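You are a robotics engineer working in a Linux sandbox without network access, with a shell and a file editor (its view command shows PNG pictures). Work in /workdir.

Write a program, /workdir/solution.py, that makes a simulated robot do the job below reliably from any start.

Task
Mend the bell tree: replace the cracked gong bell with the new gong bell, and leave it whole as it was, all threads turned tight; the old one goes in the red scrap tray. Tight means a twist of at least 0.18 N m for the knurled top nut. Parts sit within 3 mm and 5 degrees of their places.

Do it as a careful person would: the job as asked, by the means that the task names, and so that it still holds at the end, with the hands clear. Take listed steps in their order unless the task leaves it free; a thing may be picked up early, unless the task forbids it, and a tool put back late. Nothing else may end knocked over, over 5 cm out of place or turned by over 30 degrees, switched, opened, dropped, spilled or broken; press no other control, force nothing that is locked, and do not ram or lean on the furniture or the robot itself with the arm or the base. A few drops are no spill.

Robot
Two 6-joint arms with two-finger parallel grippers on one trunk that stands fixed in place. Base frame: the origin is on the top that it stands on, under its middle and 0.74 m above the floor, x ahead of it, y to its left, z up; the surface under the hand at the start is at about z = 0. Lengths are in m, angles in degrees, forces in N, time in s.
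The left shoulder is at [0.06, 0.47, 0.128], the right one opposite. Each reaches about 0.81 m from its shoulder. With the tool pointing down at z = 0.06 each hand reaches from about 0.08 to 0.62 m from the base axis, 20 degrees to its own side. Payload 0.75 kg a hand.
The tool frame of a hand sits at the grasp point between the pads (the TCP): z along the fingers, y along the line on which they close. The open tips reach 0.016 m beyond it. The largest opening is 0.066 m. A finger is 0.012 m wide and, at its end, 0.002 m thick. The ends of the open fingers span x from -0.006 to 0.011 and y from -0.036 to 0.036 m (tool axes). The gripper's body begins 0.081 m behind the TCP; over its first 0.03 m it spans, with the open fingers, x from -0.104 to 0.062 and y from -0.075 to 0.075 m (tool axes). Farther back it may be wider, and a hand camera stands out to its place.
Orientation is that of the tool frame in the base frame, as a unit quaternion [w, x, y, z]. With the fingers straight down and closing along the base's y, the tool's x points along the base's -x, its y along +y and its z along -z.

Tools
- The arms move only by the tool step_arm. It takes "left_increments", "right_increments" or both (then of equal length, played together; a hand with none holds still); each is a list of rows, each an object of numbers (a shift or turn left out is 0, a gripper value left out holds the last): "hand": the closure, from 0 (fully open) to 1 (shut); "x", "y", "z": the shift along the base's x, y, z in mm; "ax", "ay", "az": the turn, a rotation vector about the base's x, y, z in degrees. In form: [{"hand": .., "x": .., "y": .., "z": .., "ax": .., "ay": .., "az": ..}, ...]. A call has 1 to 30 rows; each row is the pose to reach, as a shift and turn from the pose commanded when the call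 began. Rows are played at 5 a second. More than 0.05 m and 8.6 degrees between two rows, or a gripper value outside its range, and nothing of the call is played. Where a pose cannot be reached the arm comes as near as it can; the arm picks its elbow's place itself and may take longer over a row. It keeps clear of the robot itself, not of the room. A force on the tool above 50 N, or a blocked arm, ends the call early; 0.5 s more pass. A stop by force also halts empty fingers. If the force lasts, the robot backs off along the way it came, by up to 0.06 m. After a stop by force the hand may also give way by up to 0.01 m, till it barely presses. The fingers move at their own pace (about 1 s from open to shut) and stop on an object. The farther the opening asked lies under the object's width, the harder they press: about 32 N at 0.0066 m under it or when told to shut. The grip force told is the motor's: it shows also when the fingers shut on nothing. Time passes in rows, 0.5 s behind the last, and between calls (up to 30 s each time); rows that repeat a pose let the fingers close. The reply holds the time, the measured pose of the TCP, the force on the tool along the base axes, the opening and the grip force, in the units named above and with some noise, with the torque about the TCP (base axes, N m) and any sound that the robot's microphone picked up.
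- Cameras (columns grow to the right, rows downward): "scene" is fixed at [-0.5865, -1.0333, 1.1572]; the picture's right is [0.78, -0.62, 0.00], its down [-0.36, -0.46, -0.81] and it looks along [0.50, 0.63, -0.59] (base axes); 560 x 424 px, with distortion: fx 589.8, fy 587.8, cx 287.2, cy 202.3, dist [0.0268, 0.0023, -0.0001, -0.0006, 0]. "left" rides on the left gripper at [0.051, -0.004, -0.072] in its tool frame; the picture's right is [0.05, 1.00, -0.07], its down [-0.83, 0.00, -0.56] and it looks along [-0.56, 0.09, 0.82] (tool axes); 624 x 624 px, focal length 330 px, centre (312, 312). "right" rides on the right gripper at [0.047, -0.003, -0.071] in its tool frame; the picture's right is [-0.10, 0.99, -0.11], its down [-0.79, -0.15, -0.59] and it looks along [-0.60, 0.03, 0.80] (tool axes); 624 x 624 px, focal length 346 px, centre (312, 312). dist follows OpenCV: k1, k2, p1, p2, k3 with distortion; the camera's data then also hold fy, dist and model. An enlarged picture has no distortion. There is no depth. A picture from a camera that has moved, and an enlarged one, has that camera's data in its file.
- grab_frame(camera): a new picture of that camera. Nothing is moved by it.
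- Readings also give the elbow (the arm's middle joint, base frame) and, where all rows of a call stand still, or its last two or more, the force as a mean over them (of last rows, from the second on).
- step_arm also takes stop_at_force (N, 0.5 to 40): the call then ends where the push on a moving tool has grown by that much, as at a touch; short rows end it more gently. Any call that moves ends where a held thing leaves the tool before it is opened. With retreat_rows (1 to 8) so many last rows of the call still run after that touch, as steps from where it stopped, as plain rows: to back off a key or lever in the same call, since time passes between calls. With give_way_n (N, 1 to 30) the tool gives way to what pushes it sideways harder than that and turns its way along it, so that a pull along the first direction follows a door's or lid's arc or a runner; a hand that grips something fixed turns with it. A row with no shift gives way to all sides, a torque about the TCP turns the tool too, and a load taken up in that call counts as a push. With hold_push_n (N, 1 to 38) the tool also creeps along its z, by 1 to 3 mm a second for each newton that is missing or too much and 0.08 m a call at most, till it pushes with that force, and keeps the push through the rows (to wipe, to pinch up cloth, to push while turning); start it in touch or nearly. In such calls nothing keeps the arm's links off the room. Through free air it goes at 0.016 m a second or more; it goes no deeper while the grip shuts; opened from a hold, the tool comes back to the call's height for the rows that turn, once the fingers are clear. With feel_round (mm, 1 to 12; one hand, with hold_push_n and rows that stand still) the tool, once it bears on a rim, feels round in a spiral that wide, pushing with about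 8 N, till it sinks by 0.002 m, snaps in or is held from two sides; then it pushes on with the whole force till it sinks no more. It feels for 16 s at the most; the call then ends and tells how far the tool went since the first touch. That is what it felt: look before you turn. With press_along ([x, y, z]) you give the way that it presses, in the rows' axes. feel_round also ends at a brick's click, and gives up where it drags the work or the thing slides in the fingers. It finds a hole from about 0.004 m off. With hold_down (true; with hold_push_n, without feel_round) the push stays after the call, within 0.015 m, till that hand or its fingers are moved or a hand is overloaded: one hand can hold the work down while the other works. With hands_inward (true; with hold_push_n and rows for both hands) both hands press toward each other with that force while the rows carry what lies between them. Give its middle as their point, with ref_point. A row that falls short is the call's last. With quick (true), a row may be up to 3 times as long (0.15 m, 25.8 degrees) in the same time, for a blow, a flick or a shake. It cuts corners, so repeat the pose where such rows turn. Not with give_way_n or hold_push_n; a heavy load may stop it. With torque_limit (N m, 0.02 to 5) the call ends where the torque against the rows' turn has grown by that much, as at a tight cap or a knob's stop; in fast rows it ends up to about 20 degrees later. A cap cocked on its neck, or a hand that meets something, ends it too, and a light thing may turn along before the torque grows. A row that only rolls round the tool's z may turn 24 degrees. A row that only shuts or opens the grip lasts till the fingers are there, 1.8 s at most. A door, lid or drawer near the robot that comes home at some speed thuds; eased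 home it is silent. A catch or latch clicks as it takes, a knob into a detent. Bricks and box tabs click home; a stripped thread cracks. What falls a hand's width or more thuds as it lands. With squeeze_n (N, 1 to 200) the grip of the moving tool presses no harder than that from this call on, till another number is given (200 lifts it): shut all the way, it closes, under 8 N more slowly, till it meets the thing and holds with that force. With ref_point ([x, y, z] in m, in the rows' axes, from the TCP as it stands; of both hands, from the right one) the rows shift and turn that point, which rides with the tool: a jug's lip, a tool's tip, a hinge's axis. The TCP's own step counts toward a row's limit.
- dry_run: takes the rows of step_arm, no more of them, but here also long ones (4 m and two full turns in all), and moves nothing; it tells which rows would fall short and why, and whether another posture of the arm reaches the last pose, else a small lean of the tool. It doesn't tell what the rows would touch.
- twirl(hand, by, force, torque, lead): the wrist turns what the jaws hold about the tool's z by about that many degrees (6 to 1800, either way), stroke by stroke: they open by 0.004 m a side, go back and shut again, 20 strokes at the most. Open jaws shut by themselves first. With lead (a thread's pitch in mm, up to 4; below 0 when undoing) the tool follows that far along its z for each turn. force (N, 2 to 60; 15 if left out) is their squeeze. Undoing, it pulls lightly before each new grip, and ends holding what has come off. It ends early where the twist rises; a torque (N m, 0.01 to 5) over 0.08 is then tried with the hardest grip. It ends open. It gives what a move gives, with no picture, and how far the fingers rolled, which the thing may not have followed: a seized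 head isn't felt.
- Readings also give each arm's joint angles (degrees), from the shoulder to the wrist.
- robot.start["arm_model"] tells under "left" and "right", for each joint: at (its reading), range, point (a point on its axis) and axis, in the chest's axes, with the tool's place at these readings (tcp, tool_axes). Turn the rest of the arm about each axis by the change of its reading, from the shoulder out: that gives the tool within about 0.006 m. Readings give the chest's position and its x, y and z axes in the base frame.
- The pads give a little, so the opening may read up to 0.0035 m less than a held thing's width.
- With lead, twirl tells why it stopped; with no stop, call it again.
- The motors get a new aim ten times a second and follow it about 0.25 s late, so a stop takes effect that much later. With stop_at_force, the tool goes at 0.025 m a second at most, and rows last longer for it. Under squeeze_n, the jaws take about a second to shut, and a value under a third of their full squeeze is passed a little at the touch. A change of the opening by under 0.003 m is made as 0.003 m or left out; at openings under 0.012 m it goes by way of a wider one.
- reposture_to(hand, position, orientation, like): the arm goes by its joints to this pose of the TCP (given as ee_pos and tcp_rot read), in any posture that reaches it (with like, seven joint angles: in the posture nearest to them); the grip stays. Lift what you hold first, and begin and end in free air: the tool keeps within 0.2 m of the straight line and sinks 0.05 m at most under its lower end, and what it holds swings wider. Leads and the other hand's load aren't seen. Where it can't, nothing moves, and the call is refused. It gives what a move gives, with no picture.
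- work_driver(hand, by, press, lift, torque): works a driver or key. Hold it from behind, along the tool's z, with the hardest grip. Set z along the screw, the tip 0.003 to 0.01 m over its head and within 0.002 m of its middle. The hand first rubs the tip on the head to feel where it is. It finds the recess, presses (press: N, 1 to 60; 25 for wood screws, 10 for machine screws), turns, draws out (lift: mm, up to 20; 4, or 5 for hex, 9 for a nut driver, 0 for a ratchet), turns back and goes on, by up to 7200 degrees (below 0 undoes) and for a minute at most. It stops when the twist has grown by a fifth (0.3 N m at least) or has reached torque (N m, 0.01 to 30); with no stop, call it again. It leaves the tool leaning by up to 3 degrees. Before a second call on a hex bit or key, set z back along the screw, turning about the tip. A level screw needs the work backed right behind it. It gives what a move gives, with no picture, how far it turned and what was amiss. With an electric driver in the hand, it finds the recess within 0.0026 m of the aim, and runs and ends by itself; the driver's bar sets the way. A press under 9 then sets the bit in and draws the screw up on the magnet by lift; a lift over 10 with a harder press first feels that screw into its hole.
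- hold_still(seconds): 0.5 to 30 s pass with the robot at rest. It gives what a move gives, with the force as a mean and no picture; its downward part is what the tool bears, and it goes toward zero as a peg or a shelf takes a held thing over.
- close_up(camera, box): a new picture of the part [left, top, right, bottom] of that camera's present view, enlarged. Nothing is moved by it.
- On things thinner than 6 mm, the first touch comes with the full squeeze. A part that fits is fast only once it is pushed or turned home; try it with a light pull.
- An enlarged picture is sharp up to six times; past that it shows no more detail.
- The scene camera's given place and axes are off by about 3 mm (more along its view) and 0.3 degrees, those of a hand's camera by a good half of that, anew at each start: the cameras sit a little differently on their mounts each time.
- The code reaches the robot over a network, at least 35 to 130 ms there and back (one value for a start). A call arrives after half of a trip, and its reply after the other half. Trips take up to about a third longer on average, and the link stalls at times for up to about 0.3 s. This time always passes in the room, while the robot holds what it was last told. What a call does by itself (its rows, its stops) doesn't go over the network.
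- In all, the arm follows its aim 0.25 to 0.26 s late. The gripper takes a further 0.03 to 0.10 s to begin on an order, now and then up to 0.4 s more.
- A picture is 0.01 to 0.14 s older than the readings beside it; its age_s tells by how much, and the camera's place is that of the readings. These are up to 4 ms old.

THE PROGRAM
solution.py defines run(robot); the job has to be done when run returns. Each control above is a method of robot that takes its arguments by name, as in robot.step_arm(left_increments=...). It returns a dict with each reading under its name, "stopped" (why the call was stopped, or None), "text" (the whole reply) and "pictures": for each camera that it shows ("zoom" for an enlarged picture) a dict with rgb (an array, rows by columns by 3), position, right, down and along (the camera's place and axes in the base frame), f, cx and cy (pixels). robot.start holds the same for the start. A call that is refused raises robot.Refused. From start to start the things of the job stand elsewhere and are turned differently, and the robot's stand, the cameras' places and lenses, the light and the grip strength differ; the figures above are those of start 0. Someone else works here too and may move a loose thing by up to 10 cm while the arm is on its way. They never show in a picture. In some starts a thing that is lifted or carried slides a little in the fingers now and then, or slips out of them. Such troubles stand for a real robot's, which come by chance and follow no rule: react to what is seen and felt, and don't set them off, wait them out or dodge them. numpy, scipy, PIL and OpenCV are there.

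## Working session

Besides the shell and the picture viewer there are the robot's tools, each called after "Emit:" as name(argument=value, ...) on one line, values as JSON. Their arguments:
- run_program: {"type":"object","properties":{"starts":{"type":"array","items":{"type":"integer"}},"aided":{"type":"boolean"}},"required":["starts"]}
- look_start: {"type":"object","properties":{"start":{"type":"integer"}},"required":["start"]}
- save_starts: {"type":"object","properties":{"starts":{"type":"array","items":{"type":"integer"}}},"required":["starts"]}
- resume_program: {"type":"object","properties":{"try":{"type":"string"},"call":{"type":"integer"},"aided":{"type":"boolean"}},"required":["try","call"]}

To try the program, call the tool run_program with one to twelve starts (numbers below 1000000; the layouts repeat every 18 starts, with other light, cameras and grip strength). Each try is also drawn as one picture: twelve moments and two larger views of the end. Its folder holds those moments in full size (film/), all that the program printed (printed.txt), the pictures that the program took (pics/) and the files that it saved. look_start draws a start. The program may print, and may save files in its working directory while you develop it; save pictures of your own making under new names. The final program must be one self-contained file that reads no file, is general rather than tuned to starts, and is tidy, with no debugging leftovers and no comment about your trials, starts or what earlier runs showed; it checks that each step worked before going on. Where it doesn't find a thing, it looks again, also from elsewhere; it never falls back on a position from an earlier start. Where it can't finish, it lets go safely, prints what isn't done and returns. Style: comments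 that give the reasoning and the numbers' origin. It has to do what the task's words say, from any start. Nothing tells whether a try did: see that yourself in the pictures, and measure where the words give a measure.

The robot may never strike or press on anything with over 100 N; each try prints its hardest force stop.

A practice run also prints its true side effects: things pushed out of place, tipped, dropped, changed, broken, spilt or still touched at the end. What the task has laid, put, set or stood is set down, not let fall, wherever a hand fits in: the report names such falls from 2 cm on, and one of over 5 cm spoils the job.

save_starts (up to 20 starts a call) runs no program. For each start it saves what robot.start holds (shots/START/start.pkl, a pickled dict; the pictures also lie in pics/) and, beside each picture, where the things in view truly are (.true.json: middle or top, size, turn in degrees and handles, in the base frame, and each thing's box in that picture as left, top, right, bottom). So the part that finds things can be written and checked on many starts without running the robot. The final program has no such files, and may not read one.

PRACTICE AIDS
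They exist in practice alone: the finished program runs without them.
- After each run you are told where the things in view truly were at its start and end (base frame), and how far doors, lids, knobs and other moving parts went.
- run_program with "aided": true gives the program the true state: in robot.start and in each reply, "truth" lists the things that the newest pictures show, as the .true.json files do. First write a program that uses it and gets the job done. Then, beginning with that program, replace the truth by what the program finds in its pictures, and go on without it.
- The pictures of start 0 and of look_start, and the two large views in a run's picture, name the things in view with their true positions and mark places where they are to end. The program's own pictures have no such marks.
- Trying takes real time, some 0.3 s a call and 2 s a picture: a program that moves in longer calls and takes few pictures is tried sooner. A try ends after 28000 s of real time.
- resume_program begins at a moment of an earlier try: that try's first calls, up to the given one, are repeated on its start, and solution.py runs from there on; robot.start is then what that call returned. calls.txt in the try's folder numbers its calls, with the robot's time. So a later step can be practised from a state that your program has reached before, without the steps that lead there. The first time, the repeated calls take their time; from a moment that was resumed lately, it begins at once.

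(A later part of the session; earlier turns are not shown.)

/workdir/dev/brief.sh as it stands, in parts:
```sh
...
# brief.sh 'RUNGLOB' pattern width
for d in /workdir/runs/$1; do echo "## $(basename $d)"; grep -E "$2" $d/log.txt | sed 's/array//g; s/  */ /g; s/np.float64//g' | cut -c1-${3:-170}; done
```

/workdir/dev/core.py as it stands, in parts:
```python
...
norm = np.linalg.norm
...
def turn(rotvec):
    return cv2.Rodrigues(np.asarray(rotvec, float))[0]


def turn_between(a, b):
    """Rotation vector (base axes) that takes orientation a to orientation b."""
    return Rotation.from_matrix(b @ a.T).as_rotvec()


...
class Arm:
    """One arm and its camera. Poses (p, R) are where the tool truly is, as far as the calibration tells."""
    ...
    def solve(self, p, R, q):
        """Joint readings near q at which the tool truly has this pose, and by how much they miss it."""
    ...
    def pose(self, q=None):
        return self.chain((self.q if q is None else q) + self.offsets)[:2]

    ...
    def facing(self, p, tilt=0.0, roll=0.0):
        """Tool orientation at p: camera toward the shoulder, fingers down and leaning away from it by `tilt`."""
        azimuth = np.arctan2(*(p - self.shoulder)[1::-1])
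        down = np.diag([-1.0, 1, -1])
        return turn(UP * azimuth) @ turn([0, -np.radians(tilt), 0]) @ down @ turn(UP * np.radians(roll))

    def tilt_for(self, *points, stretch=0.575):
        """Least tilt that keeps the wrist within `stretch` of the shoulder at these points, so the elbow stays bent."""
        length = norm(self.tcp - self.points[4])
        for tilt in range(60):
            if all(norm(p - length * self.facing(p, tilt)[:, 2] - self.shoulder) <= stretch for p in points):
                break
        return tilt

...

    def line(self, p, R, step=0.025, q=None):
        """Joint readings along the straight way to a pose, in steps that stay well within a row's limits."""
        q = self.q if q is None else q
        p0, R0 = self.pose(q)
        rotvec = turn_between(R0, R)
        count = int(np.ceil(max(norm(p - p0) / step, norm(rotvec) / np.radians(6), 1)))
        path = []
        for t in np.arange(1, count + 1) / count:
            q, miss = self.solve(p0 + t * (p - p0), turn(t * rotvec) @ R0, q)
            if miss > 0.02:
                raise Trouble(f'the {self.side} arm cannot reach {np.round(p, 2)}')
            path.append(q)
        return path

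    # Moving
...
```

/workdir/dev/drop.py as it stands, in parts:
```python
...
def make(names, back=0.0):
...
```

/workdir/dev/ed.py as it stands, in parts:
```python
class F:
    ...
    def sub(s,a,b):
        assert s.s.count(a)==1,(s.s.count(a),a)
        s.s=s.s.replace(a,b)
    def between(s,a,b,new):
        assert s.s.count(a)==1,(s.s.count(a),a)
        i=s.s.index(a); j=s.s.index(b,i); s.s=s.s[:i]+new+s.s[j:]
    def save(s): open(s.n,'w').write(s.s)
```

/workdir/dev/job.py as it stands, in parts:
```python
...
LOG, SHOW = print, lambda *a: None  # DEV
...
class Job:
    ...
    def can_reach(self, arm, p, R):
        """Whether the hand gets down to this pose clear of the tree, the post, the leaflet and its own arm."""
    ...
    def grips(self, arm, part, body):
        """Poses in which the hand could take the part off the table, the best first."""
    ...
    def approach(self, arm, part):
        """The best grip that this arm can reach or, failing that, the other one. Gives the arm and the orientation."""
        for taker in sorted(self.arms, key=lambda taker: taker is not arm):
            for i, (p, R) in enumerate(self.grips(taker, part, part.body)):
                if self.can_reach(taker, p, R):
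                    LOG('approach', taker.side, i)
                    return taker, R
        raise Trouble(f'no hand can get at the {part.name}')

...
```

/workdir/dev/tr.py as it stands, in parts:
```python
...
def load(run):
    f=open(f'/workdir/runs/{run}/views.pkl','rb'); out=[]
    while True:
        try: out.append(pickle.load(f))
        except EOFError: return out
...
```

Emit:
run_program(starts=[139,133,135,138,132,131], aided=true)

```text
start 139: the program ran to its end; ended at 552 s after 240 calls; force stops 0; side effects: none; picture: runs/055_start139/film.png
truly, at the start (base frame, m): bell tree foot middle [0.272, -0.091, 0.096], turned -91.0 degrees; largest gong bell middle [0.272, -0.091, 0.055], turned -91.0 degrees; large gong bell middle [0.272, -0.091, 0.083], turned -91.0 degrees; new gong bell middle [0.283, -0.307, 0.023], turned -91.0 degrees; small gong bell middle [0.272, -0.091, 0.138], turned -91.0 degrees; smallest gong bell middle [0.272, -0.091, 0.166], turned -91.0 degrees; knurled top nut middle [0.272, -0.091, 0.203], turned -91.0 degrees; cracked gong bell middle [0.272, -0.091, 0.11], turned -91.0 degrees; red scrap tray top [0.261, 0.167, 0.005], turned -96.0 degrees; spares tray middle [0.271, -0.306, 0.007], turned -91.0 degrees; leaflet middle [0.539, -0.129, 0.132], turned -87.0 degrees; red scrap tray middle [0.261, 0.167, 0.007], turned -96.0 degrees
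truly, at the end (base frame, m): bell tree foot middle [0.271, -0.091, 0.096], turned -90.0 degrees; largest gong bell middle [0.271, -0.091, 0.055], turned -90.0 degrees; large gong bell middle [0.271, -0.091, 0.083], turned -90.0 degrees; new gong bell middle [0.283, -0.307, 0.023], turned -91.0 degrees; small gong bell middle [0.271, -0.091, 0.138], turned -90.0 degrees; smallest gong bell middle [0.271, -0.091, 0.166], turned -90.0 degrees; knurled top nut middle [-0.002, -0.274, 0.019], turned -92.0 degrees; cracked gong bell middle [0.271, -0.091, 0.111], turned -90.0 degrees; red scrap tray top [0.261, 0.167, 0.005], turned -96.0 degrees; spares tray middle [0.271, -0.306, 0.007], turned -91.0 degrees; yellow t-shirt middle [0.462, -0.604, 0.036], its own corners (two of the hem, then the upper outer ends) [[0.458, -0.525, 0.005], [0.466, -0.598, 0.005], [0.363, -0.653, 0.005], [0.54, -0.551, 0.005]], the middle of its top edge [0.438, -0.688, 0.009], 20% lying open; clothes basket middle [0.453, -0.601, 0.042], turned 179.0 degrees; red scrap tray middle [0.261, 0.167, 0.007], turned -96.0 degrees
Looking again: a part left the fingers.
The new bell is on the tree, the top nut is tight and the cracked bell lies in the red tray.

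start 133: the program ran to its end; ended at 574 s after 239 calls; force stops 0; side effects: none; picture: runs/055_start133/film.png
truly, at the start (base frame, m): bell tree foot middle [0.246, -0.093, 0.082], turned -97.0 degrees; largest gong bell middle [0.246, -0.093, 0.043], turned -97.0 degrees; large gong bell middle [0.246, -0.093, 0.069], turned -97.0 degrees; new gong bell middle [0.237, -0.308, 0.013], turned -97.0 degrees; small gong bell middle [0.246, -0.093, 0.121], turned -97.0 degrees; smallest gong bell middle [0.246, -0.093, 0.147], turned -97.0 degrees; knurled top nut middle [0.246, -0.093, 0.181], turned -97.0 degrees; cracked gong bell middle [0.246, -0.093, 0.095], turned -97.0 degrees; red scrap tray top [0.209, 0.156, -0.003], turned -82.0 degrees; leaflet middle [0.526, -0.124, 0.123], turned -76.0 degrees; red scrap tray middle [0.209, 0.156, -0.001], turned -82.0 degrees; spares tray middle [0.256, -0.34, -0.001], turned -91.0 degrees
truly, at the end (base frame, m): bell tree foot middle [0.243, -0.093, 0.082], turned -93.0 degrees; largest gong bell middle [0.243, -0.092, 0.043], turned -94.0 degrees; large gong bell middle [0.243, -0.093, 0.069], turned -94.0 degrees; new gong bell middle [0.237, -0.308, 0.013], turned -97.0 degrees; small gong bell middle [0.243, -0.093, 0.121], turned -94.0 degrees; smallest gong bell middle [0.243, -0.093, 0.147], turned -94.0 degrees; knurled top nut middle [0.01, -0.277, 0.009], turned -61.0 degrees; cracked gong bell middle [0.243, -0.093, 0.095], turned -94.0 degrees; red scrap tray top [0.209, 0.156, -0.003], turned -82.0 degrees; spares tray middle [0.256, -0.34, -0.001], turned -91.0 degrees; yellow t-shirt middle [0.49, -0.584, 0.026], its own corners (two of the hem, then the upper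 outer ends) [[0.479, -0.506, -0.004], [0.493, -0.577, -0.004], [0.396, -0.641, -0.004], [0.563, -0.523, -0.004]], the middle of its top edge [0.475, -0.669, 0.0], 20% lying open; clothes basket middle [0.481, -0.582, 0.029], turned -175.0 degrees; red scrap tray middle [0.209, 0.156, -0.001], turned -82.0 degrees
Looking again: a part left the fingers.
The new bell is on the tree, the top nut is tight and the cracked bell lies in the red tray.

start 135: the program ran to its end; ended at 499 s after 207 calls; force stops 0; side effects: none; picture: runs/055_start135/film.png
truly, at the start (base frame, m): bell tree foot middle [0.288, -0.081, 0.093], turned -91.0 degrees; largest gong bell middle [0.288, -0.081, 0.052], turned -91.0 degrees; large gong bell middle [0.288, -0.081, 0.079], turned -91.0 degrees; new gong bell middle [0.3, -0.296, 0.021], turned -91.0 degrees; small gong bell middle [0.288, -0.081, 0.133], turned -91.0 degrees; smallest gong bell middle [0.288, -0.081, 0.16], turned -91.0 degrees; knurled top nut middle [0.288, -0.081, 0.197], turned -91.0 degrees; cracked gong bell middle [0.288, -0.081, 0.106], turned -91.0 degrees; red scrap tray top [0.239, 0.189, 0.004], turned -87.0 degrees; red scrap tray middle [0.239, 0.189, 0.006], turned -87.0 degrees; spares tray middle [0.34, -0.298, 0.006], turned -53.0 degrees; leaflet middle [0.554, -0.076, 0.13], turned -81.0 degrees
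truly, at the end (base frame, m): bell tree foot middle [0.286, -0.081, 0.093], turned -89.0 degrees; largest gong bell middle [0.287, -0.08, 0.052], turned -90.0 degrees; large gong bell middle [0.286, -0.081, 0.079], turned -90.0 degrees; new gong bell middle [0.3, -0.296, 0.021], turned -91.0 degrees; small gong bell middle [0.286, -0.081, 0.133], turned -90.0 degrees; smallest gong bell middle [0.286, -0.081, 0.161], turned -89.0 degrees; knurled top nut middle [0.149, 0.072, 0.008], turned 56.0 degrees; cracked gong bell middle [0.286, -0.081, 0.106], turned -89.0 degrees; red scrap tray top [0.239, 0.189, 0.004], turned -87.0 degrees; spares tray middle [0.34, -0.298, 0.006], turned -53.0 degrees; yellow t-shirt middle [0.553, -0.499, 0.034], its own corners (two of the hem, then the upper outer ends) [[0.535, -0.422, 0.003], [0.556, -0.492, 0.003], [0.465, -0.565, 0.003], [0.619, -0.432, 0.003]], the middle of its top edge [0.547, -0.585, 0.007], 20% lying open; red scrap tray middle [0.239, 0.189, 0.006], turned -87.0 degrees; clothes basket middle [0.544, -0.498, 0.038], turned -170.0 degrees
Looking again: a part left the fingers.
Stopped: the left arm cannot reach [0.26 0.44 0.3 ]. Not done: take off the top nut, take off the smallest bell, take off the small bell, scrap the cracked bell, put on the new bell, put on the small bell, put on the smallest bell, fasten the top nut.

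start 138: the program ran to its end; ended at 423 s after 178 calls; force stops 0; side effects: none; picture: runs/055_start138/film.png
truly, at the start (base frame, m): bell tree foot middle [0.295, -0.047, 0.085], turned -108.0 degrees; largest gong bell middle [0.295, -0.047, 0.045], turned -108.0 degrees; large gong bell middle [0.295, -0.047, 0.072], turned -108.0 degrees; new gong bell middle [0.243, -0.256, 0.014], turned -108.0 degrees; small gong bell middle [0.295, -0.047, 0.124], turned -108.0 degrees; smallest gong bell middle [0.295, -0.047, 0.151], turned -108.0 degrees; knurled top nut middle [0.295, -0.047, 0.186], turned -108.0 degrees; cracked gong bell middle [0.295, -0.047, 0.098], turned -108.0 degrees; red scrap tray top [0.321, 0.195, -0.002], turned -108.0 degrees; red scrap tray middle [0.321, 0.195, 0.0], turned -108.0 degrees; spares tray middle [0.212, -0.274, 0.0], turned -90.0 degrees; leaflet middle [0.578, 0.102, 0.125], turned -93.0 degrees
truly, at the end (base frame, m): bell tree foot middle [0.29, -0.048, 0.085], turned -104.0 degrees; largest gong bell middle [0.29, -0.048, 0.045], turned -104.0 degrees; large gong bell middle [0.29, -0.048, 0.072], turned -104.0 degrees; new gong bell middle [0.243, -0.256, 0.014], turned -108.0 degrees; small gong bell middle [0.29, -0.048, 0.125], turned -103.0 degrees; smallest gong bell middle [0.29, -0.048, 0.151], turned -103.0 degrees; knurled top nut middle [0.173, -0.036, 0.011], turned 97.0 degrees; cracked gong bell middle [0.29, -0.048, 0.098], turned -104.0 degrees; red scrap tray top [0.321, 0.195, -0.002], turned -108.0 degrees; yellow t-shirt middle [0.432, -0.538, 0.028], its own corners (two of the hem, then the upper outer ends) [[0.436, -0.458, -0.003], [0.437, -0.531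, -0.003], [0.33, -0.577, -0.003], [0.514, -0.491, -0.003]], the middle of its top edge [0.401, -0.619, 0.001], 21% lying open; clothes basket middle [0.423, -0.534, 0.032], turned 174.0 degrees; spares tray middle [0.212, -0.274, 0.0], turned -90.0 degrees; red scrap tray middle [0.321, 0.195, 0.0], turned -108.0 degrees
Looking again: a part left the fingers.
The new bell is on the tree, the top nut is tight and the cracked bell lies in the red tray.

start 132: the program ran to its end; ended at 575 s after 242 calls; force stops 0; side effects: none; picture: runs/055_start132/film.png
truly, at the start (base frame, m): bell tree foot middle [0.256, -0.055, 0.092], turned -81.0 degrees; largest gong bell middle [0.256, -0.055, 0.052], turned -81.0 degrees; large gong bell middle [0.256, -0.055, 0.079], turned -81.0 degrees; new gong bell middle [0.306, -0.264, 0.02], turned -81.0 degrees; small gong bell middle [0.256, -0.055, 0.133], turned -81.0 degrees; smallest gong bell middle [0.256, -0.055, 0.16], turned -81.0 degrees; knurled top nut middle [0.256, -0.055, 0.196], turned -81.0 degrees; cracked gong bell middle [0.256, -0.055, 0.106], turned -81.0 degrees; red scrap tray top [0.257, 0.164, 0.003], turned -94.0 degrees; red scrap tray middle [0.257, 0.164, 0.005], turned -94.0 degrees; leaflet middle [0.547, -0.164, 0.13], turned -96.0 degrees; spares tray middle [0.287, -0.298, 0.005], turned -79.0 degrees
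truly, at the end (base frame, m): bell tree foot middle [0.256, -0.055, 0.092], turned -81.0 degrees; largest gong bell middle [0.256, -0.055, 0.052], turned -80.0 degrees; large gong bell middle [0.256, -0.055, 0.079], turned -80.0 degrees; new gong bell middle [0.306, -0.264, 0.02], turned -81.0 degrees; small gong bell middle [0.256, -0.055, 0.133], turned -80.0 degrees; smallest gong bell middle [0.256, -0.055, 0.16], turned -80.0 degrees; knurled top nut middle [-0.007, -0.276, 0.017], turned 30.0 degrees; cracked gong bell middle [0.256, -0.055, 0.106], turned -80.0 degrees; red scrap tray top [0.257, 0.164, 0.003], turned -94.0 degrees; spares tray middle [0.287, -0.298, 0.005], turned -79.0 degrees; yellow t-shirt middle [0.463, -0.583, 0.033], its own corners (two of the hem, then the upper outer ends) [[0.459, -0.504, 0.003], [0.466, -0.576, 0.003], [0.363, -0.631, 0.003], [0.541, -0.53, 0.003]], the middle of its top edge [0.438, -0.667, 0.006], 21% lying open; clothes basket middle [0.453, -0.58, 0.035], turned 179.0 degrees; red scrap tray middle [0.257, 0.164, 0.005], turned -94.0 degrees
Looking again: a part left the fingers.
The new bell is on the tree, the top nut is tight and the cracked bell lies in the red tray.

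start 131: the program ran to its end; ended at 649 s after 275 calls; force stops 0; side effects: none; picture: runs/055_start131/film.png
truly, at the start (base frame, m): bell tree foot middle [0.266, -0.062, 0.083], turned -88.0 degrees; largest gong bell middle [0.266, -0.062, 0.045], turned -88.0 degrees; large gong bell middle [0.266, -0.062, 0.071], turned -88.0 degrees; new gong bell middle [0.289, -0.277, 0.015], turned -88.0 degrees; small gong bell middle [0.266, -0.062, 0.122], turned -88.0 degrees; smallest gong bell middle [0.266, -0.062, 0.148], turned -88.0 degrees; knurled top nut middle [0.266, -0.062, 0.183], turned -88.0 degrees; cracked gong bell middle [0.266, -0.062, 0.096], turned -88.0 degrees; red scrap tray top [0.284, 0.151, -0.001], turned -121.0 degrees; red scrap tray middle [0.284, 0.151, 0.001], turned -121.0 degrees; spares tray middle [0.284, -0.263, 0.001], turned -88.0 degrees; leaflet middle [0.54, -0.042, 0.125], turned -102.0 degrees
truly, at the end (base frame, m): bell tree foot middle [0.264, -0.063, 0.083], turned -86.0 degrees; largest gong bell middle [0.264, -0.063, 0.045], turned -86.0 degrees; large gong bell middle [0.264, -0.063, 0.071], turned -86.0 degrees; new gong bell middle [0.289, -0.277, 0.015], turned -88.0 degrees; small gong bell middle [0.264, -0.063, 0.122], turned -86.0 degrees; smallest gong bell middle [0.264, -0.063, 0.148], turned -86.0 degrees; knurled top nut middle [-0.005, -0.276, 0.011], turned 1.0 degrees; cracked gong bell middle [0.264, -0.063, 0.096], turned -86.0 degrees; red scrap tray top [0.284, 0.151, -0.001], turned -121.0 degrees; spares tray middle [0.284, -0.263, 0.001], turned -88.0 degrees; yellow t-shirt middle [0.49, -0.551, 0.029], its own corners (two of the hem, then the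 upper outer ends) [[0.482, -0.472, -0.002], [0.493, -0.544, -0.002], [0.394, -0.604, -0.002], [0.565, -0.493, -0.002]], the middle of its top edge [0.471, -0.636, 0.002], 21% lying open; clothes basket middle [0.481, -0.548, 0.035], turned -178.0 degrees; red scrap tray middle [0.284, 0.151, 0.001], turned -121.0 degrees
Looking again: a part left the fingers.
The new bell is on the tree, the top nut is tight and the cracked bell lies in the red tray.
```

```bash
cd /workdir && sed -n '/STAGED/,$p' runs/055_start135/log.txt | sed 's/array//g; s/  */ /g; s/np.float64//g' | cut -c1-220 | tail -60; tail -8 runs/055_start135/calls.txt | cut -c1-300
```

```text
found [(0.0, np.True_), (0.58, np.False_), (0.49, np.True_)]
part top nut [(0.58, ([155.57, 3.72, -2.04]), ([-0.94, -0.19, -0.27]))]
nut 0.23 0.56
found [(0.46, np.False_)]
part top nut [(0.46, ([155.18, 3.91, -2.24]), ([-0.94, -0.19, -0.29]))]
approach left 1
#176 step_ l (13, [-84.3, -51.9, -37.7, 1.6, -0.7]) t 426.8 p [218.5 43.1 246.1] F [1.2, -3.1, 3.1] T [0.15, 0.14, 0.0] w 66.0 0.1 r -54.0 
#177 step_ l (13, [-61.9, -37.8, -87.0, 0.8, -0.5]) t 429.9 p [155.3 5.6 156.4] F [1.05, -5.07, 1.88] T [0.18, 0.03, 0.01] w 66.0 0.0 r -92.4 
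nut 0.31 0.63
nut 0.32 0.68
nut 0.21 0.3
nut 0.18 0.29
nut 0.17 0.3
nut 0.22 0.31
found [(0.53, np.False_), (0.58, np.False_), (0.21, np.True_), (0.19, np.False_), (0.2, np.False_), (0.22, np.True_)]
part top nut [(0.58, ([153.81, 1.37, -2.34]), ([-0.94, -0.19, -0.27]))]
#179 step_ l (6, [1.4, -4.6, -55.1, -0.4, 0.5]) t 441.1 p [155. 1.1 105.2] F [0.16, -0.69, 2.49] T [0.2, -0.03, -0.02] w 66.0 0.0 r -92.0 
nut 0.32 0.62
nut 0.32 0.66
nut 0.24 0.35
nut 0.25 0.38
found [(0.52, np.False_), (0.56, np.False_), (0.25, np.False_), (0.28, np.False_)]
part top nut [(0.56, ([153.96, 1.41, -1.97]), ([-0.94, -0.19, -0.27]))]
#181 step_ l (4, [-3.7, -1.8, -63.2, 0.3, 0.2]) t 448.2 p [152.7 0.3 43.9] F [-0.1, -0.6, 2.9] T [0.19, -0.06, 0.0] w 36.0 0.0 r -92.4 
#182 step_ l (6, [1.3, -1.2, -17.1, 0.2, -0.5]) t 449.9 p [153.2 -0.8 25.3] F [0.1, -0.99, 3.03] T [0.18, 0.1, 0.04] w 36.0 0.1 r -92.3 
#183 step_ l (3, [1.2, -6.2, 18.3, -1.9, -0.5]) t 451.1 p [154.5 -2.5 27.3] F [0.15, -0.14, -3.5] T [-0.18, 0.08, 0.04] w 36.0 0.1 r -91.4 
#184 step_ l (3, [-2.3, 4.6, -8.6, 1.5, 0.4]) t 452.3 p [154. -1.2 26.9] F [0.86, -4.86, -0.43] T [-0.04, -0.04, -0.04] w 36.0 0.0 r -91.6 
#185 step_ l (3, [-0.4, -2.1, 6.5, -0.9, -0.2]) t 453.4 p [153. -0.2 26.9] F [0.28, -0.74, -3.51] T [-0.1, -0.13, -0.03] w 36.0 0.0 r -91.9 
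#186 step_ l (3, [1.8, -2.1, 0.1, -0.7, -0.2]) t 454.6 p [154.1 -2.5 27. ] F [0.93, -4.46, -2.58] T [0.18, 0.08, 0.02] w 36.0 0.2 r -91.7 
#187 step_ l (3, [-0.8, 2.7, -0.1, 0.8, 0.2]) t 455.8 p [153.8 -1.2 27.1] F [0.9, -3.36, -3.5] T [-0.18, 0.03, 0.0] w 36.0 0.1 r -91.7 
#188 step_ l (5, [0.1, -0.7, 0.0, -0.2, -0.0]) t 457.4 p [153.3 -0.6 27.2] F [1.05, -4.25, -0.07] T [0.2, 0.04, 0.01] w 23.8 30.7 r -91.7 
#189 step_ l (3, [0, 0, 0, 0, 0]) t 458.5 p [153.3 -0.6 27.2] F [0.86, -4.91, -0.11] T [0.2, 0.02, 0.0] w 23.8 31.4 r -91.7 
width top nut 23.8 25.26486044954688
#190 step_ l (8, [1.0, -2.1, 49.4, -1.4, 0.1]) t 460.7 p [153.6 -3. 72.4] F [0.24, -1.3, -5.16] T [-0.21, -0.12, 0.0] w 23.8 31.4 r -92.0 
held 0.76 [-1.88 -0.39 2.88] [-0.31 0.65 -1.19] [ 7.22 -0.39 12.96]
spot [155. 66. -3.46] 16.71279959976673
#192 step_ l (14, [1.3, 48.8, 162.2, 1.4, -2.6]) t 464.4 p [154.3 36. 241.4] F [2.3, -11.1, 2.8] T [0.18, 0.09, 0.01] w 23.8 30.8 r -119.9 
#193 step_ l (13, [0.7, 23.3, -187.5, 1.8, -0.8]) t 467.6 p [156.2 64.8 66.7] F [-0.06, -0.86, 2.18] T [0.15, 0.09, 0.04] w 23.8 31.1 r -136.5 
held 0.78 [-0.01 -0.07 -0.67] [0.4 0.26 1.5 ] [ 7.22 -0.46 12.29]
room 16.71279959976673
#195 step_ l (4, [-2.1, -1.0, -30.3, 0.2, -0.1]) t 469.2 p [155.8 64.6 36.3] F [0.2, -0.7, 2.2] T [0.17, 0.1, 0.02] w 23.8 30.9 r -135.8 
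#196 step_ l (7, [0.0, -0.7, -9.0, 0.2, -0.2]) t 471.3 p [155.8 63.2 27.1] F [0.11, -1.42, 4.0] T [0.2, 0.12, 0.04] w 23.8 31.1 r -135.8 
down 1.0 [-0. -0.69 -1.24]
#197 step_ l (3, [-0.0, 0.7, -1.7, 0.0, -0.1]) t 472.4 p [155.9 62.9 26.8] F [0.51, -0.51, 7.92] T [0.25, 0.21, 0.05] w 23.8 31.3 r -135.9 
down 3.0 [ 0.1 -0.98 -1.54]
#198 step_ l (4, [-0.1, 1.0, -3.5, 0.2, -0.1]) t 473.8 p [156. 62.8 26.7] F [0.17, -0.5, 15.24] T [0.36, 0.15, 0.06] w 23.7 30.9 r -135.9 
down 5.0 [ 0.19 -1.04 -1.58]
#199 step_ l (3, [1.2, -2.9, 6.6, -0.9, -0.1]) t 475.0 p [156. 62.8 26.7] F [0.6, -0.69, 5.95] T [0.25, 0.18, 0.03] w 23.7 30.8 r -135.6 
#200 step_ l (5, [0.5, 0.1, -0.0, -0.0, 0.1]) t 476.5 p [155.5 62.7 26.5] F [-0.23, -0.05, 1.39] T [0.0, -0.09, 0.0] w 44.7 0.1 r -135.7 
#201 step_ l (3, [0, 0, 0, 0, 0]) t 477.7 p [155.5 62.7 26.5] F [-0.19, 0.17, 1.44] T [0.04, -0.05, -0.02] w 44.7 0.1 r -135.7 
#202 step_ l (18, [0.3, -3.3, 73.4, -1.5, -0.4]) t 481.9 p [157.2 62.6 87.7] F [0.58, -0.81, -4.53] T [-0.17, -0.13, -0.01] w 44.7 0.1 r -136.1 
nut 0.27 0.69
nut 0.32 0.63
found [(0.59, np.False_), (0.53, np.False_)]
part top nut [(0.59, ([155.58, 63.5 , -3.5 ]), ([-0.82, 0.51, -0.28]))]
approach right 1
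#204 step_ l (13, [0.8, 2.4, 126.1, 3.2, 2.4]) t 488.1 p [156.4 60.8 223.6] F [-1.9, 7.22, -3.33] T [-0.17, -0.13, 0.01] w 44.7 0.2 r -138.8 
#205 step_ l (14, [-0.4, 5.5, 5.6, -2.5, 1.9]) t 491.5 p [157.4 63.7 222.7] F [1.6, -5.9, 1.2] T [-0.09, -0.11, 0.0] w 49.7 0.1 r -68.2 
#206 step_ l (13, [0.5, 1.3, -0.0, -1.8, 2.3]) t 494.7 p [157.5 64.3 223.5] F [1.29, -5.45, 0.56] T [-0.18, 0.0, -0.02] w 49.7 0.0 r -3.0 
#207 step_ l (19, [105.2, 380.1, 74.2, 1.2, 0.4]) t 499.0 p [262.8 446.7 306.6] F [-2.1, 1.4, -4.2] T [-0.02, -0.19, 0.01] w 49.7 0.1 r -2.7 
200 476.5 s step_arm
201 477.7 s step_arm
202 481.9 s step_arm
203 481.9 s grab_frame
204 488.1 s step_arm
205 491.5 s step_arm
206 494.7 s step_arm
207 499.0 s step_arm
```

View /workdir/runs/055_start135/film.png

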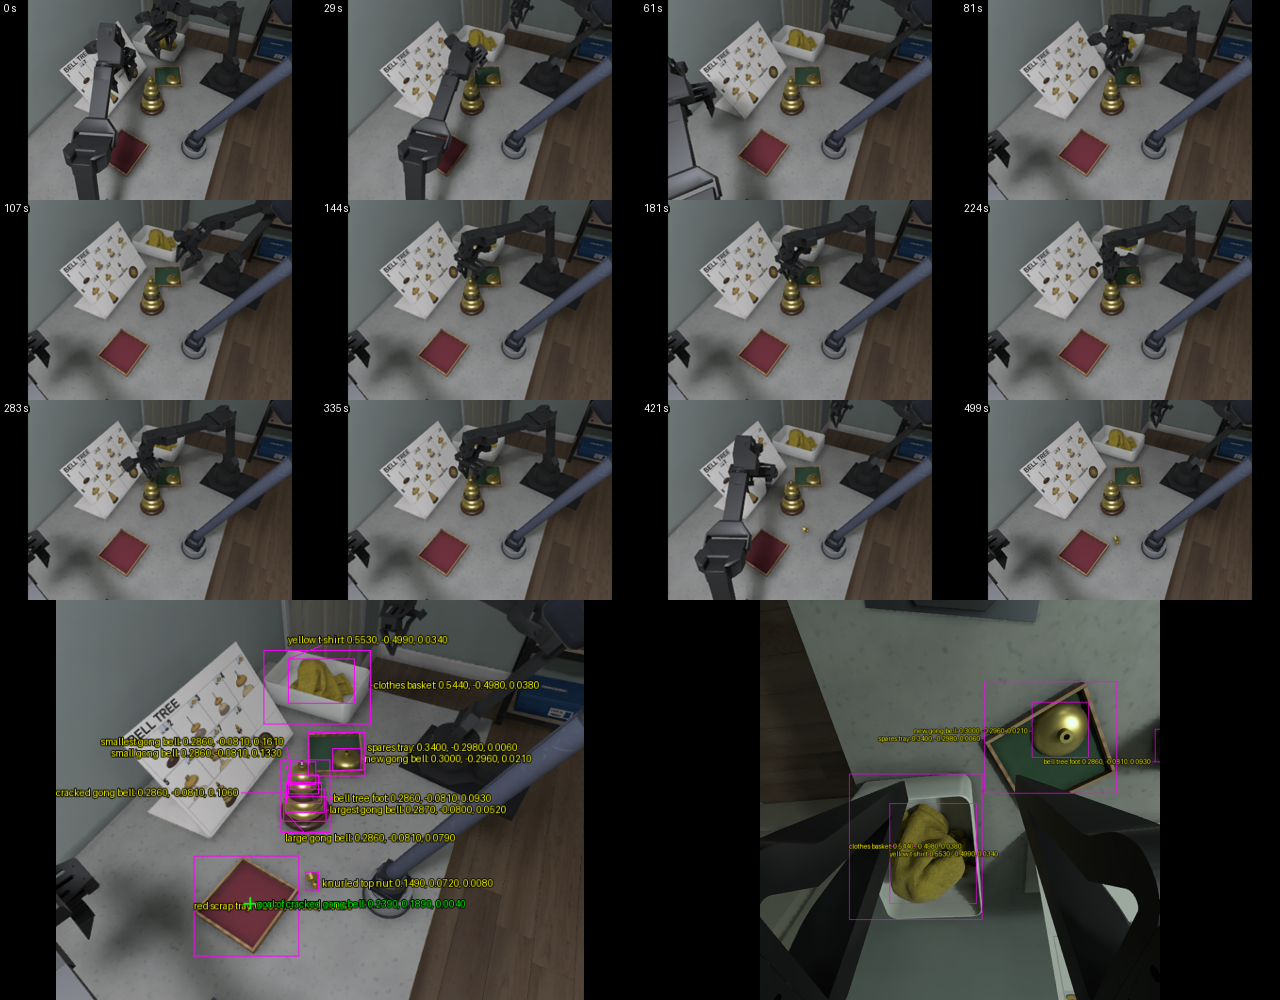

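```bash
cd /workdir && cp dev/core.py dev/old/core_055.py && cp dev/job.py dev/old/job_055.py && cat dev/ed.py && cat dev/p18.py && cat dev/p12.py | head -40
```

```text
class F:
    def __init__(s,n): s.n='/workdir/dev/'+n; s.s=open(s.n).read()
    def sub(s,a,b):
        assert s.s.count(a)==1,(s.s.count(a),a)
        s.s=s.s.replace(a,b)
    def between(s,a,b,new):
        assert s.s.count(a)==1,(s.s.count(a),a)
        i=s.s.index(a); j=s.s.index(b,i); s.s=s.s[:i]+new+s.s[j:]
    def save(s): open(s.n,'w').write(s.s)
import sys; sys.path.insert(0,'/workdir/dev')
from p15 import *
import collections
log=[]; job.LOG=lambda *a: log.append(a)
if sys.argv[1]=='normal':
    c=collections.Counter()
    for f in sorted(glob.glob('/workdir/runs/041*/s[4-7].pkl')+glob.glob('/workdir/runs/052*/s[4-7].pkl')):
        j=pickle.load(open(f,'rb')); step,part=j.steps[0]
        arm=j.arm_for(j.tree.origin if part is j.nut else part.body.origin); t=time.time()
        a,R=j.approach(arm,part); c[a is arm,log[-1][2]]+=1
        if log[-1][2]: print(f,part.name,log[-1],part.body.origin,flat(part.body.origin-arm.shoulder))
    print(c,time.time()-t)
else:
    j=pickle.load(open(f'/workdir/runs/{sys.argv[1]}/s1.pkl','rb')); n=j.nut; z=j.tree.origin[2]; arm=j.arm_for(j.tree.origin)
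    for a in j.arms: h=a.shoulder*[1,.94,0]+[.2,0,.3]; a.q=a.solve(h,a.facing(h),a.q)[0]
    def lying(p,az): ax=unit(ring(1,-0.28,az)); return Body(n.shape,np.r_[p,z+0.0145]-0.007*ax,ax,1)
    def tryit(p,az):
        n.body=lying(p,az)
        try: a,R=j.approach(arm,n); return (a is arm,log[-1][2])
        except Trouble: return None
    print(j.tree.origin)
    for r in (0.078,0.085,0.095,0.11,0.13,0.16):
        res=[tryit(j.tree.origin[:2]+r*np.array([np.cos(b),np.sin(b)]),az) for b in np.arange(8)*np.pi/4+0.2 for az in np.arange(7)*2*np.pi/7]
        print(r,'none',np.mean([x is None for x in res]).round(2),'raise',np.mean([bool(x) and x[1]==0 for x in res]).round(2),'other',np.mean([bool(x) and not x[0] for x in res]).round(2))
    if len(sys.argv)>2:
      for x in np.arange(0.48,-0.07,-0.06):
        print('%5.2f'%x,' '.join('.' if flat(np.r_[x,y]-j.tree.origin[:2])<0.077 or np.hypot(x,y)<0.06 else str(sum(bool(tryit([x,y],az)) for az in np.arange(5)*2*np.pi/5)) for y in np.arange(0.42,-0.43,-0.06)))
import sys,re,glob,pickle,numpy as np,cv2
sys.path.insert(0,'/workdir/dev'); import tr, core, dbg
from core import *
def mk(d):
    v=View.__new__(View); v.__dict__.update(d); raw=cv2.imdecode(d['rgb'],1); v.raw=raw
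    v.rgb=cv2.GaussianBlur(raw.astype('f4'),(0,0),0.7); v.free=cv2.imdecode(d['free'],0); return v
if __name__=='__main__':
  ims=[]
  for r in sys.argv[1:]:
    V=tr.load(r); t=open(f'/workdir/runs/{r}/log.txt').read()
    n7=int(re.search(r'=== step 7 after call (\d+)',t)[1])
    n,tag,d,b,ex,T=[v for v in V if v[1]=='tree' and v[0]>n7][0]
    v=mk(d); c=v.px(b.at(0.183)); k=8; w=20
    M=np.array([[k,0,-(c[0]-w)*k],[0,k,-(c[1]-w)*k]]); 
    w=32;k=5; M=np.array([[k,0,-(c[0]-w)*k],[0,k,-(c[1]-w)*k]])
    im=cv2.warpAffine(v.raw,M,(2*w*k,)*2,flags=cv2.INTER_CUBIC)[...,::-1].copy()
    for rr,h in ((2.85,189),(9.4,179.4)):
        for p in v.px(b.origin+b.scale*ring(rr*MM,h*MM,np.arange(16)*np.pi/8)@axes_about(b.axis).T):
            cv2.circle(im,tuple(np.round(M@np.r_[p,1]).astype(int)),1,(0,0,255),-1)
    cv2.putText(im,r[-8:],(4,14),0,0.5,(0,255,0)); ims.append(im)
    print(r,b.scale,[(k,x['size'],x['centre'][2]) for k,x in T.items() if 'foot' in k or 'nut' in k])
  while len(ims)%4: ims.append(ims[0]*0)
  cv2.imwrite('/tmp/m.png',np.vstack([np.hstack(ims[i:i+4]) for i in range(0,len(ims),4)]))
```

```bash
cd /workdir && for s in 139 133 132 131 138; do echo "## $s"; sed -n '/STAGED/,$p' runs/055_start$s/log.txt | grep -E "^(approach|spot|width|MISSED|held|part)" | sed 's/array//g; s/  */ /g; s/np.float64//g' | cut -c1-150; done
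```

```text
## 139
MISSED a part left the fingers
part top nut [(0.49, ([ 255.96, -183.94, -2.96]), ([ 0.01, -0.98, -0.18]))]
part top nut [(0.48, ([ 256.18, -183.3 , -3.09]), ([ 0.03, -0.96, -0.27]))]
part top nut [(0.47, ([ 256.21, -183.32, -3.13]), ([ 0.03, -0.96, -0.27]))]
part top nut [(0.51, ([ 255.8 , -183.7 , -1.55]), ([ 0.03, -0.96, -0.29]))]
part top nut [(0.52, ([ 255.75, -184.18, -1.32]), ([ 0.03, -0.95, -0.31]))]
approach right 0
part top nut [(0.54, ([ 255.7 , -182.99, -5.27]), ([ 0.02, -0.97, -0.25]))]
part top nut [(0.56, ([ 255.81, -183.68, -1.85]), ([ 0.03, -0.96, -0.26]))]
width top nut 23.900000000000002 25.779523463252016
held 0.71 [ 0.13 -0.43 0.97] [-0.04 1.26 0.14] [ 8.43 -0.43 15.25]
spot [ 95. -141. -1.88] 76.13137916326524
held 0.8 [-0.34 0.2 0.26] [-0.18 -0.52 0.45] [ 8.08 -0.23 15.51]
part top nut [(0.67, ([ 102.87, -153.61, -1.94]), ([-0., -0., 1.]))]
approach right 0
part top nut [(0.63, ([ 98.56, -153.86, -2.34]), ([0.02, 0. , 1. ]))]
part top nut [(0.65, ([ 98.38, -154.12, -2.54]), ([0., 0., 1.]))]
width top nut 24.7 25.779523463252016
held 0.81 [-0.29 -0.14 0.23] [ 0.09 0.04 -0. ] [ 2.96 -0.14 19.54]
spot [ 2. -276. -1.88] 65.35000160932542
held 0.83 [-0.02 -0.02 -0.05] [ 0.18 -0.02 -0. ] [ 2.94 -0.16 19.49]
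part top nut [(0.66, ([ 2.49, -275.31, -2.53]), ([-0., 0., 1.]))]
## 133
MISSED a part left the fingers
part top nut []
part top nut [(0.47, ([ 157.66, -237.92, -8.31]), ([-0.42, -0.87, -0.26]))]
part top nut [(0.41, ([ 157.35, -237.58, -9.75]), ([-0.42, -0.86, -0.28]))]
part top nut []
part top nut [(0.45, ([ 158.5 , -238.66, -6.77]), ([-0.43, -0.85, -0.29]))]
part top nut [(0.4, ([ 157.35, -238.09, -9.79]), ([-0.42, -0.86, -0.3 ]))]
part top nut [(0.35, ([ 171.08, -266.79, -12.7 ]), ([-0.94, 0.02, -0.33]))]
part top nut []
part top nut [(0.51, ([ 156.94, -238.16, -9.37]), ([-0.43, -0.87, -0.24]))]
part top nut [(0.4, ([ 157.09, -237.88, -9.3 ]), ([-0.43, -0.87, -0.26]))]
approach right 1
part top nut [(0.49, ([ 157.16, -237.01, -8. ]), ([-0.41, -0.86, -0.31]))]
part top nut [(0.4, ([ 157.99, -236.13, -5.78]), ([-0.41, -0.87, -0.28]))]
width top nut 22.599999999999998 24.203510976134258
held 0.67 [-3.24 -0.11 6.48] [-0.26 0.69 -0.95] [ 6.08 -0.11 15.87]
spot [ 2. -276. -10.41] 59.94070128202438
held 0.77 [0.04 0.09 0.02] [-0.1 -0.68 -0.31] [ 6.12 -0.03 15.89]
part top nut [(0.45, ([ 2.83, -275.81, -9.8 ]), ([-0.85, 0.44, -0.28]))]
approach right 0
part top nut [(0.41, ([ 2.05, -275.88, -11.87]), ([-0.86, 0.4 , -0.3 ]))]
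part top nut [(0.45, ([ 2.21, -276.38, -12.57]), ([-0.86, 0.44, -0.27]))]
width top nut 22.9 24.203510976134258
held 0.55 [-2.02 -0.18 3.49] [ 1.68 0.81 -3.97] [ 6.91 -0.18 16.82]
spot [ 350. -219. -10.41] 22.112796014547346
held 0.73 [ 0.55 0.23 -0.89] [-0.3 -0.43 0.65] [ 7.46 0.04 15.93]
part top nut [(0.57, ([ 347. , -222.69, -10.7 ]), ([ 0. , -0.01, 1. ]))]
approach right 0
part top nut [(0.65, ([ 345.78, -224.46, -10.17]), ([-0. , -0.01, 1. ]))]
part top nut [(0.6, ([ 345.67, -225.03, -10.43]), ([-0., -0., 1.]))]
width top nut 22.9 24.203510976134258
held 0.7 [-0.17 -0.01 1.29] [-0.01 0.05 -0. ] [ 2.01 -0.01 20.75]
spot [ 2. -276. -10.41] 59.94070128202438
held 0.77 [ 0.02 0. -0.04] [ 0.02 -0.03 0. ] [ 2.03 -0.01 20.71]
part top nut [(0.57, ([ 2.59, -275.52, -12.06]), ([0., 0., 1.]))]
## 132
MISSED a part left the fingers
part top nut [(0.6, ([152.86, -89.7 , -3.61]), ([-0.39, 0.88, -0.28]))]
part top nut [(0.53, ([152.89, -90.2 , -1.93]), ([-0.4 , 0.87, -0.29]))]
part top nut [(0.63, ([153.33, -90.8 , -0.8 ]), ([-0.41, 0.87, -0.28]))]
part top nut [(0.54, ([153.42, -90.59, -1.31]), ([-0.4 , 0.87, -0.29]))]
approach right 5
part top nut [(0.6, ([153.76, -90.01, -1.74]), ([-0.4 , 0.87, -0.28]))]
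part top nut [(0.63, ([153.78, -88.93, -3.87]), ([-0.4 , 0.87, -0.28]))]
width top nut 23.7 25.171348809467823
held 0.8 [-0.98 -0.02 1. ] [-0.1 0.07 -0.35] [ 8.53 -0.02 10.36]
spot [ 2. -276. -3.16] 40.07559076547622
held 0.82 [ 0.03 -0.03 -0.02] [-0.02 0.13 -0.05] [ 8.56 -0.05 10.34]
part top nut [(0.53, ([ 2.37, -277.08, -2.18]), ([-0.84, 0.47, -0.27]))]
approach right 0
part top nut [(0.55, ([ 2.37, -277.13, -3.78]), ([-0.84, 0.48, -0.26]))]
part top nut [(0.58, ([ 2.28, -276.9 , -4.19]), ([-0.84, 0.48, -0.26]))]
width top nut 23.7 25.171348809467823
held 0.7 [-0.29 -0.33 -0.89] [-0.15 0.66 0.4 ] [ 8.25 -0.33 12.75]
spot [ 95. -141. -3.16] 71.34998396635056
held 0.73 [-0.01 0.37 -0.27] [-0.25 -0.69 0.68] [ 8.25 0.04 12.48]
part top nut [(0.64, ([ 99.79, -144.6 , -3.87]), ([-0., -0., 1.]))]
approach right 0
part top nut [(0.69, ([ 95.79, -145.24, -3.89]), ([0., 0., 1.]))]
part top nut [(0.67, ([ 95.72, -145.12, -3.93]), ([ 0., -0., 1.]))]
width top nut 23.7 25.171348809467823
held 0.78 [-1.04 -0.03 0.26] [ 0.02 0.09 -0. ] [ 1.51 -0.03 19.15]
spot [ 2. -276. -3.16] 40.07559076547622
held 0.82 [-0.08 -0.01 0.12] [ 0.01 -0.01 0. ] [ 1.43 -0.05 19.27]
part top nut [(0.63, ([ 2.2 , -275.67, -4.48]), ([-0., 0., 1.]))]
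## 131
MISSED a part left the fingers
part top nut [(0.5, ([160.87, -18.42, -10.49]), ([-0. , 0.01, 1. ]))]
part top nut [(0.52, ([159.89, -20.03, -6.95]), ([-0.64, 0.72, -0.25]))]
part top nut [(0.58, ([160.52, -21.13, -6.48]), ([-0.57, 0.76, -0.3 ]))]
part top nut [(0.5, ([160.43, -21.12, -6.17]), ([-0.6 , 0.75, -0.28]))]
approach left 10
part top nut [(0.44, ([159.56, -23.56, -11.81]), ([-0.62, 0.74, -0.25]))]
part top nut [(0.4, ([158.73, -20.51, -7.58]), ([-0.62, 0.73, -0.27]))]
width top nut 22.1 24.161733158655718
held 0.57 [0.28 0.2 2.64] [0.03 0.98 0.1 ] [-3.19 0.2 16.99]
spot [158. 66. -8.4] 38.33139122128486
held 0.67 [ 0.01 0. -0.05] [0.03 0.32 0.26] [-3.18 0.2 16.94]
part top nut [(0.44, ([159.91, 64.75, -12.32]), ([-0.86, 0.46, -0.23]))]
approach right 1
part top nut [(0.63, ([159.6 , 68.4 , -10.06]), ([-0.84, 0.48, -0.27]))]
part top nut [(0.61, ([160.03, 67.63, -7.85]), ([-0.83, 0.48, -0.28]))]
width top nut 22.599999999999998 24.161733158655718
held 0.79 [-0.82 -0.21 1.82] [-0.12 2.03 -0.36] [ 8. -0.21 12.55]
spot [ 2. -276. -8.4] 50.350001013278955
held 0.79 [ 0.05 0.02 -0.11] [-0.01 -0.15 -0.05] [ 8.05 -0.19 12.44]
part top nut [(0.52, ([ 1.66, -274.2 , -8.09]), ([-0.85, 0.44, -0.28]))]
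approach right 0
part top nut [(0.44, ([ -1.18, -280.48, -10.4 ]), ([-0.79, 0.51, -0.34]))]
part top nut [(0.52, ([ 1.8 , -274.47, -6.97]), ([-0.86, 0.44, -0.26]))]
width top nut 22.8 24.161733158655718
held 0.78 [-0.45 -0.24 1.76] [-0.11 0.06 0.29] [ 9.04 -0.24 15.63]
spot [ 95. -141. -8.4] 70.70348218679429
held 0.77 [ 0.06 0.09 -0.34] [-0.11 0.02 0.29] [ 9.1 -0.15 15.28]
part top nut [(0.67, ([ 102.91, -147.13, -8.44]), ([-0., -0., 1.]))]
approach right 0
part top nut [(0.64, ([ 98.91, -147.05, -8.46]), ([0., 0., 1.]))]
part top nut [(0.61, ([ 98.7 , -147.55, -8.63]), ([-0., 0., 1.]))]
width top nut 22.3 24.161733158655718
held 0.85 [-0.84 -0.13 0.69] [ 0.36 -0.15 -0. ] [ 1.83 -0.13 19.54]
spot [ 2. -276. -8.4] 50.350001013278955
held 0.85 [-0.01 -0.03 -0.07] [0.17 0.02 0. ] [ 1.81 -0.16 19.48]
part top nut [(0.63, ([ 1.05, -274.79, -9.15]), ([ 0., -0., 1.]))]
## 138
MISSED a part left the fingers
part top nut [(0.44, ([169.53, -39.94, -9.77]), ([-0., 0., 1.]))]
part top nut [(0.49, ([169.63, -35.82, -9.78]), ([-0., 0., 1.]))]
part top nut [(0.55, ([170.11, -35.53, -9.03]), ([ 0., -0., 1.]))]
part top nut [(0.52, ([170.05, -34.43, -9.79]), ([-0., -0., 1.]))]
part top nut []
part top nut [(0.69, ([170.25, -33.77, -9.77]), ([ 0., -0., 1.]))]
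part top nut [(0.55, ([170.21, -33.14, -9.82]), ([-0., -0., 1.]))]
```

```bash
cd /workdir && cat > /tmp/e.py <<'EOF'
import sys; sys.path.insert(0,'/workdir/dev')
from ed import F
f=F('core.py')
f.between('    def line(self, p, R, step=0.025, q=None):','            if miss > 0.02:','''    def line(self, p, R, step=0.025, q=None):
        """Joint readings along the straight way to a pose, in steps that stay well within a row's limits.

        The arm's swing and the hand's turn on the arm are spread apart, since the wrist cannot go round by the back.
        """
        q = self.q if q is None else q
        p0, R0 = self.pose(q)
        first, last = self.facing(p0), self.facing(p)
        swing, a, b = turn_between(first, last), turn_between(first, R0) @ first, turn_between(last, R) @ last
        count = int(np.ceil(max(norm(p - p0) / step, (norm(swing) + norm(b - a)) / np.radians(6), 1)))
        path = []
        for t in np.arange(1, count + 1) / count:
            q, miss = self.solve(p0 + t * (p - p0), turn(t * swing) @ first @ turn(a + t * (b - a)), q)
''')
f.save()
f=F('job.py')
f.sub('''            for i, (p, R) in enumerate(self.grips(taker, part, part.body)):
                if self.can_reach(taker, p, R):
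                    LOG('approach', taker.side, i)
''','''            for p, R in self.grips(taker, part, part.body):
                if self.can_reach(taker, p, R):
                    LOG('approach', taker.side, [np.allclose(R, Q) for _, Q in self.grips(taker, part, part.body)].index(True))
''')
f.save()
EOF
python3 /tmp/e.py && cat > /tmp/t.py <<'EOF'
import sys; sys.path.insert(0,'/workdir/dev'); sys.path.insert(0,'/workdir/dev/old')
import pickle, job, core, numpy as np, core_055
from core import *
j=pickle.load(open('/workdir/runs/055_start135/s0.pkl','rb'))
rng=np.random.default_rng(0)
a=j.arms[0]; old=core_055.Arm.line
# small moves: how far do the new paths differ from the old ones?
worst=0; ns=[]
for _ in range(300):
    p=np.array([rng.uniform(.2,.32),rng.uniform(-.05,.2),rng.uniform(.05,.25)]); R=a.facing(p,a.tilt_for(p),rng.uniform(-150,150))
    h=a.shoulder*[1,.94,0]+[.2,0,.3]; q=a.solve(h,a.facing(h),a.q)[0]
    q=a.line(p,R,q=q)[-1]
    p2=p+rng.normal(0,.004,3); R2=turn(rng.normal(0,.01,3))@R
    A=a.line(p2,R2,0.0015,q); B=old(a,p2,R2,0.0015,q)
    assert len(A)==len(B)
    worst=max(worst,np.abs(np.array(A)-B).max())
    n=len(a.line(h,a.facing(h),q=q))
    try: ns.append((n,len(old(a,h,a.facing(h),q=q))))
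    except core_055.Trouble: ns.append((n,-1))
print(np.degrees(worst)); ns=np.array(ns); print((ns[:,1]<0).mean(), ns[ns[:,1]>0].mean(0))
EOF
python3 /tmp/t.py
```

```text
Traceback (most recent call last):
  File "/tmp/t.py", line 4, in <module>
    j=pickle.load(open('/workdir/runs/055_start135/s0.pkl','rb'))
AttributeError: Can't get attribute 'Part' on <module 'job' from '/workdir/dev/old/job.py'>
```

```bash
cd /workdir && sed -i "1s#.*#import sys; sys.path.insert(0,'/workdir/dev'); sys.path.append('/workdir/dev/old')#" /tmp/t.py && python3 /tmp/t.py
```

```text
0.008463351932996965
0.08 [22.29347826 18.76086957]
```

```bash
cd /workdir && cat > solution.py <<'EOF'
import sys; sys.path.insert(0,'/workdir/dev'); import drv, drop
def run(robot): drv.go(robot,then=drop.make(['top nut']))
EOF
```

```text
(no output)
```

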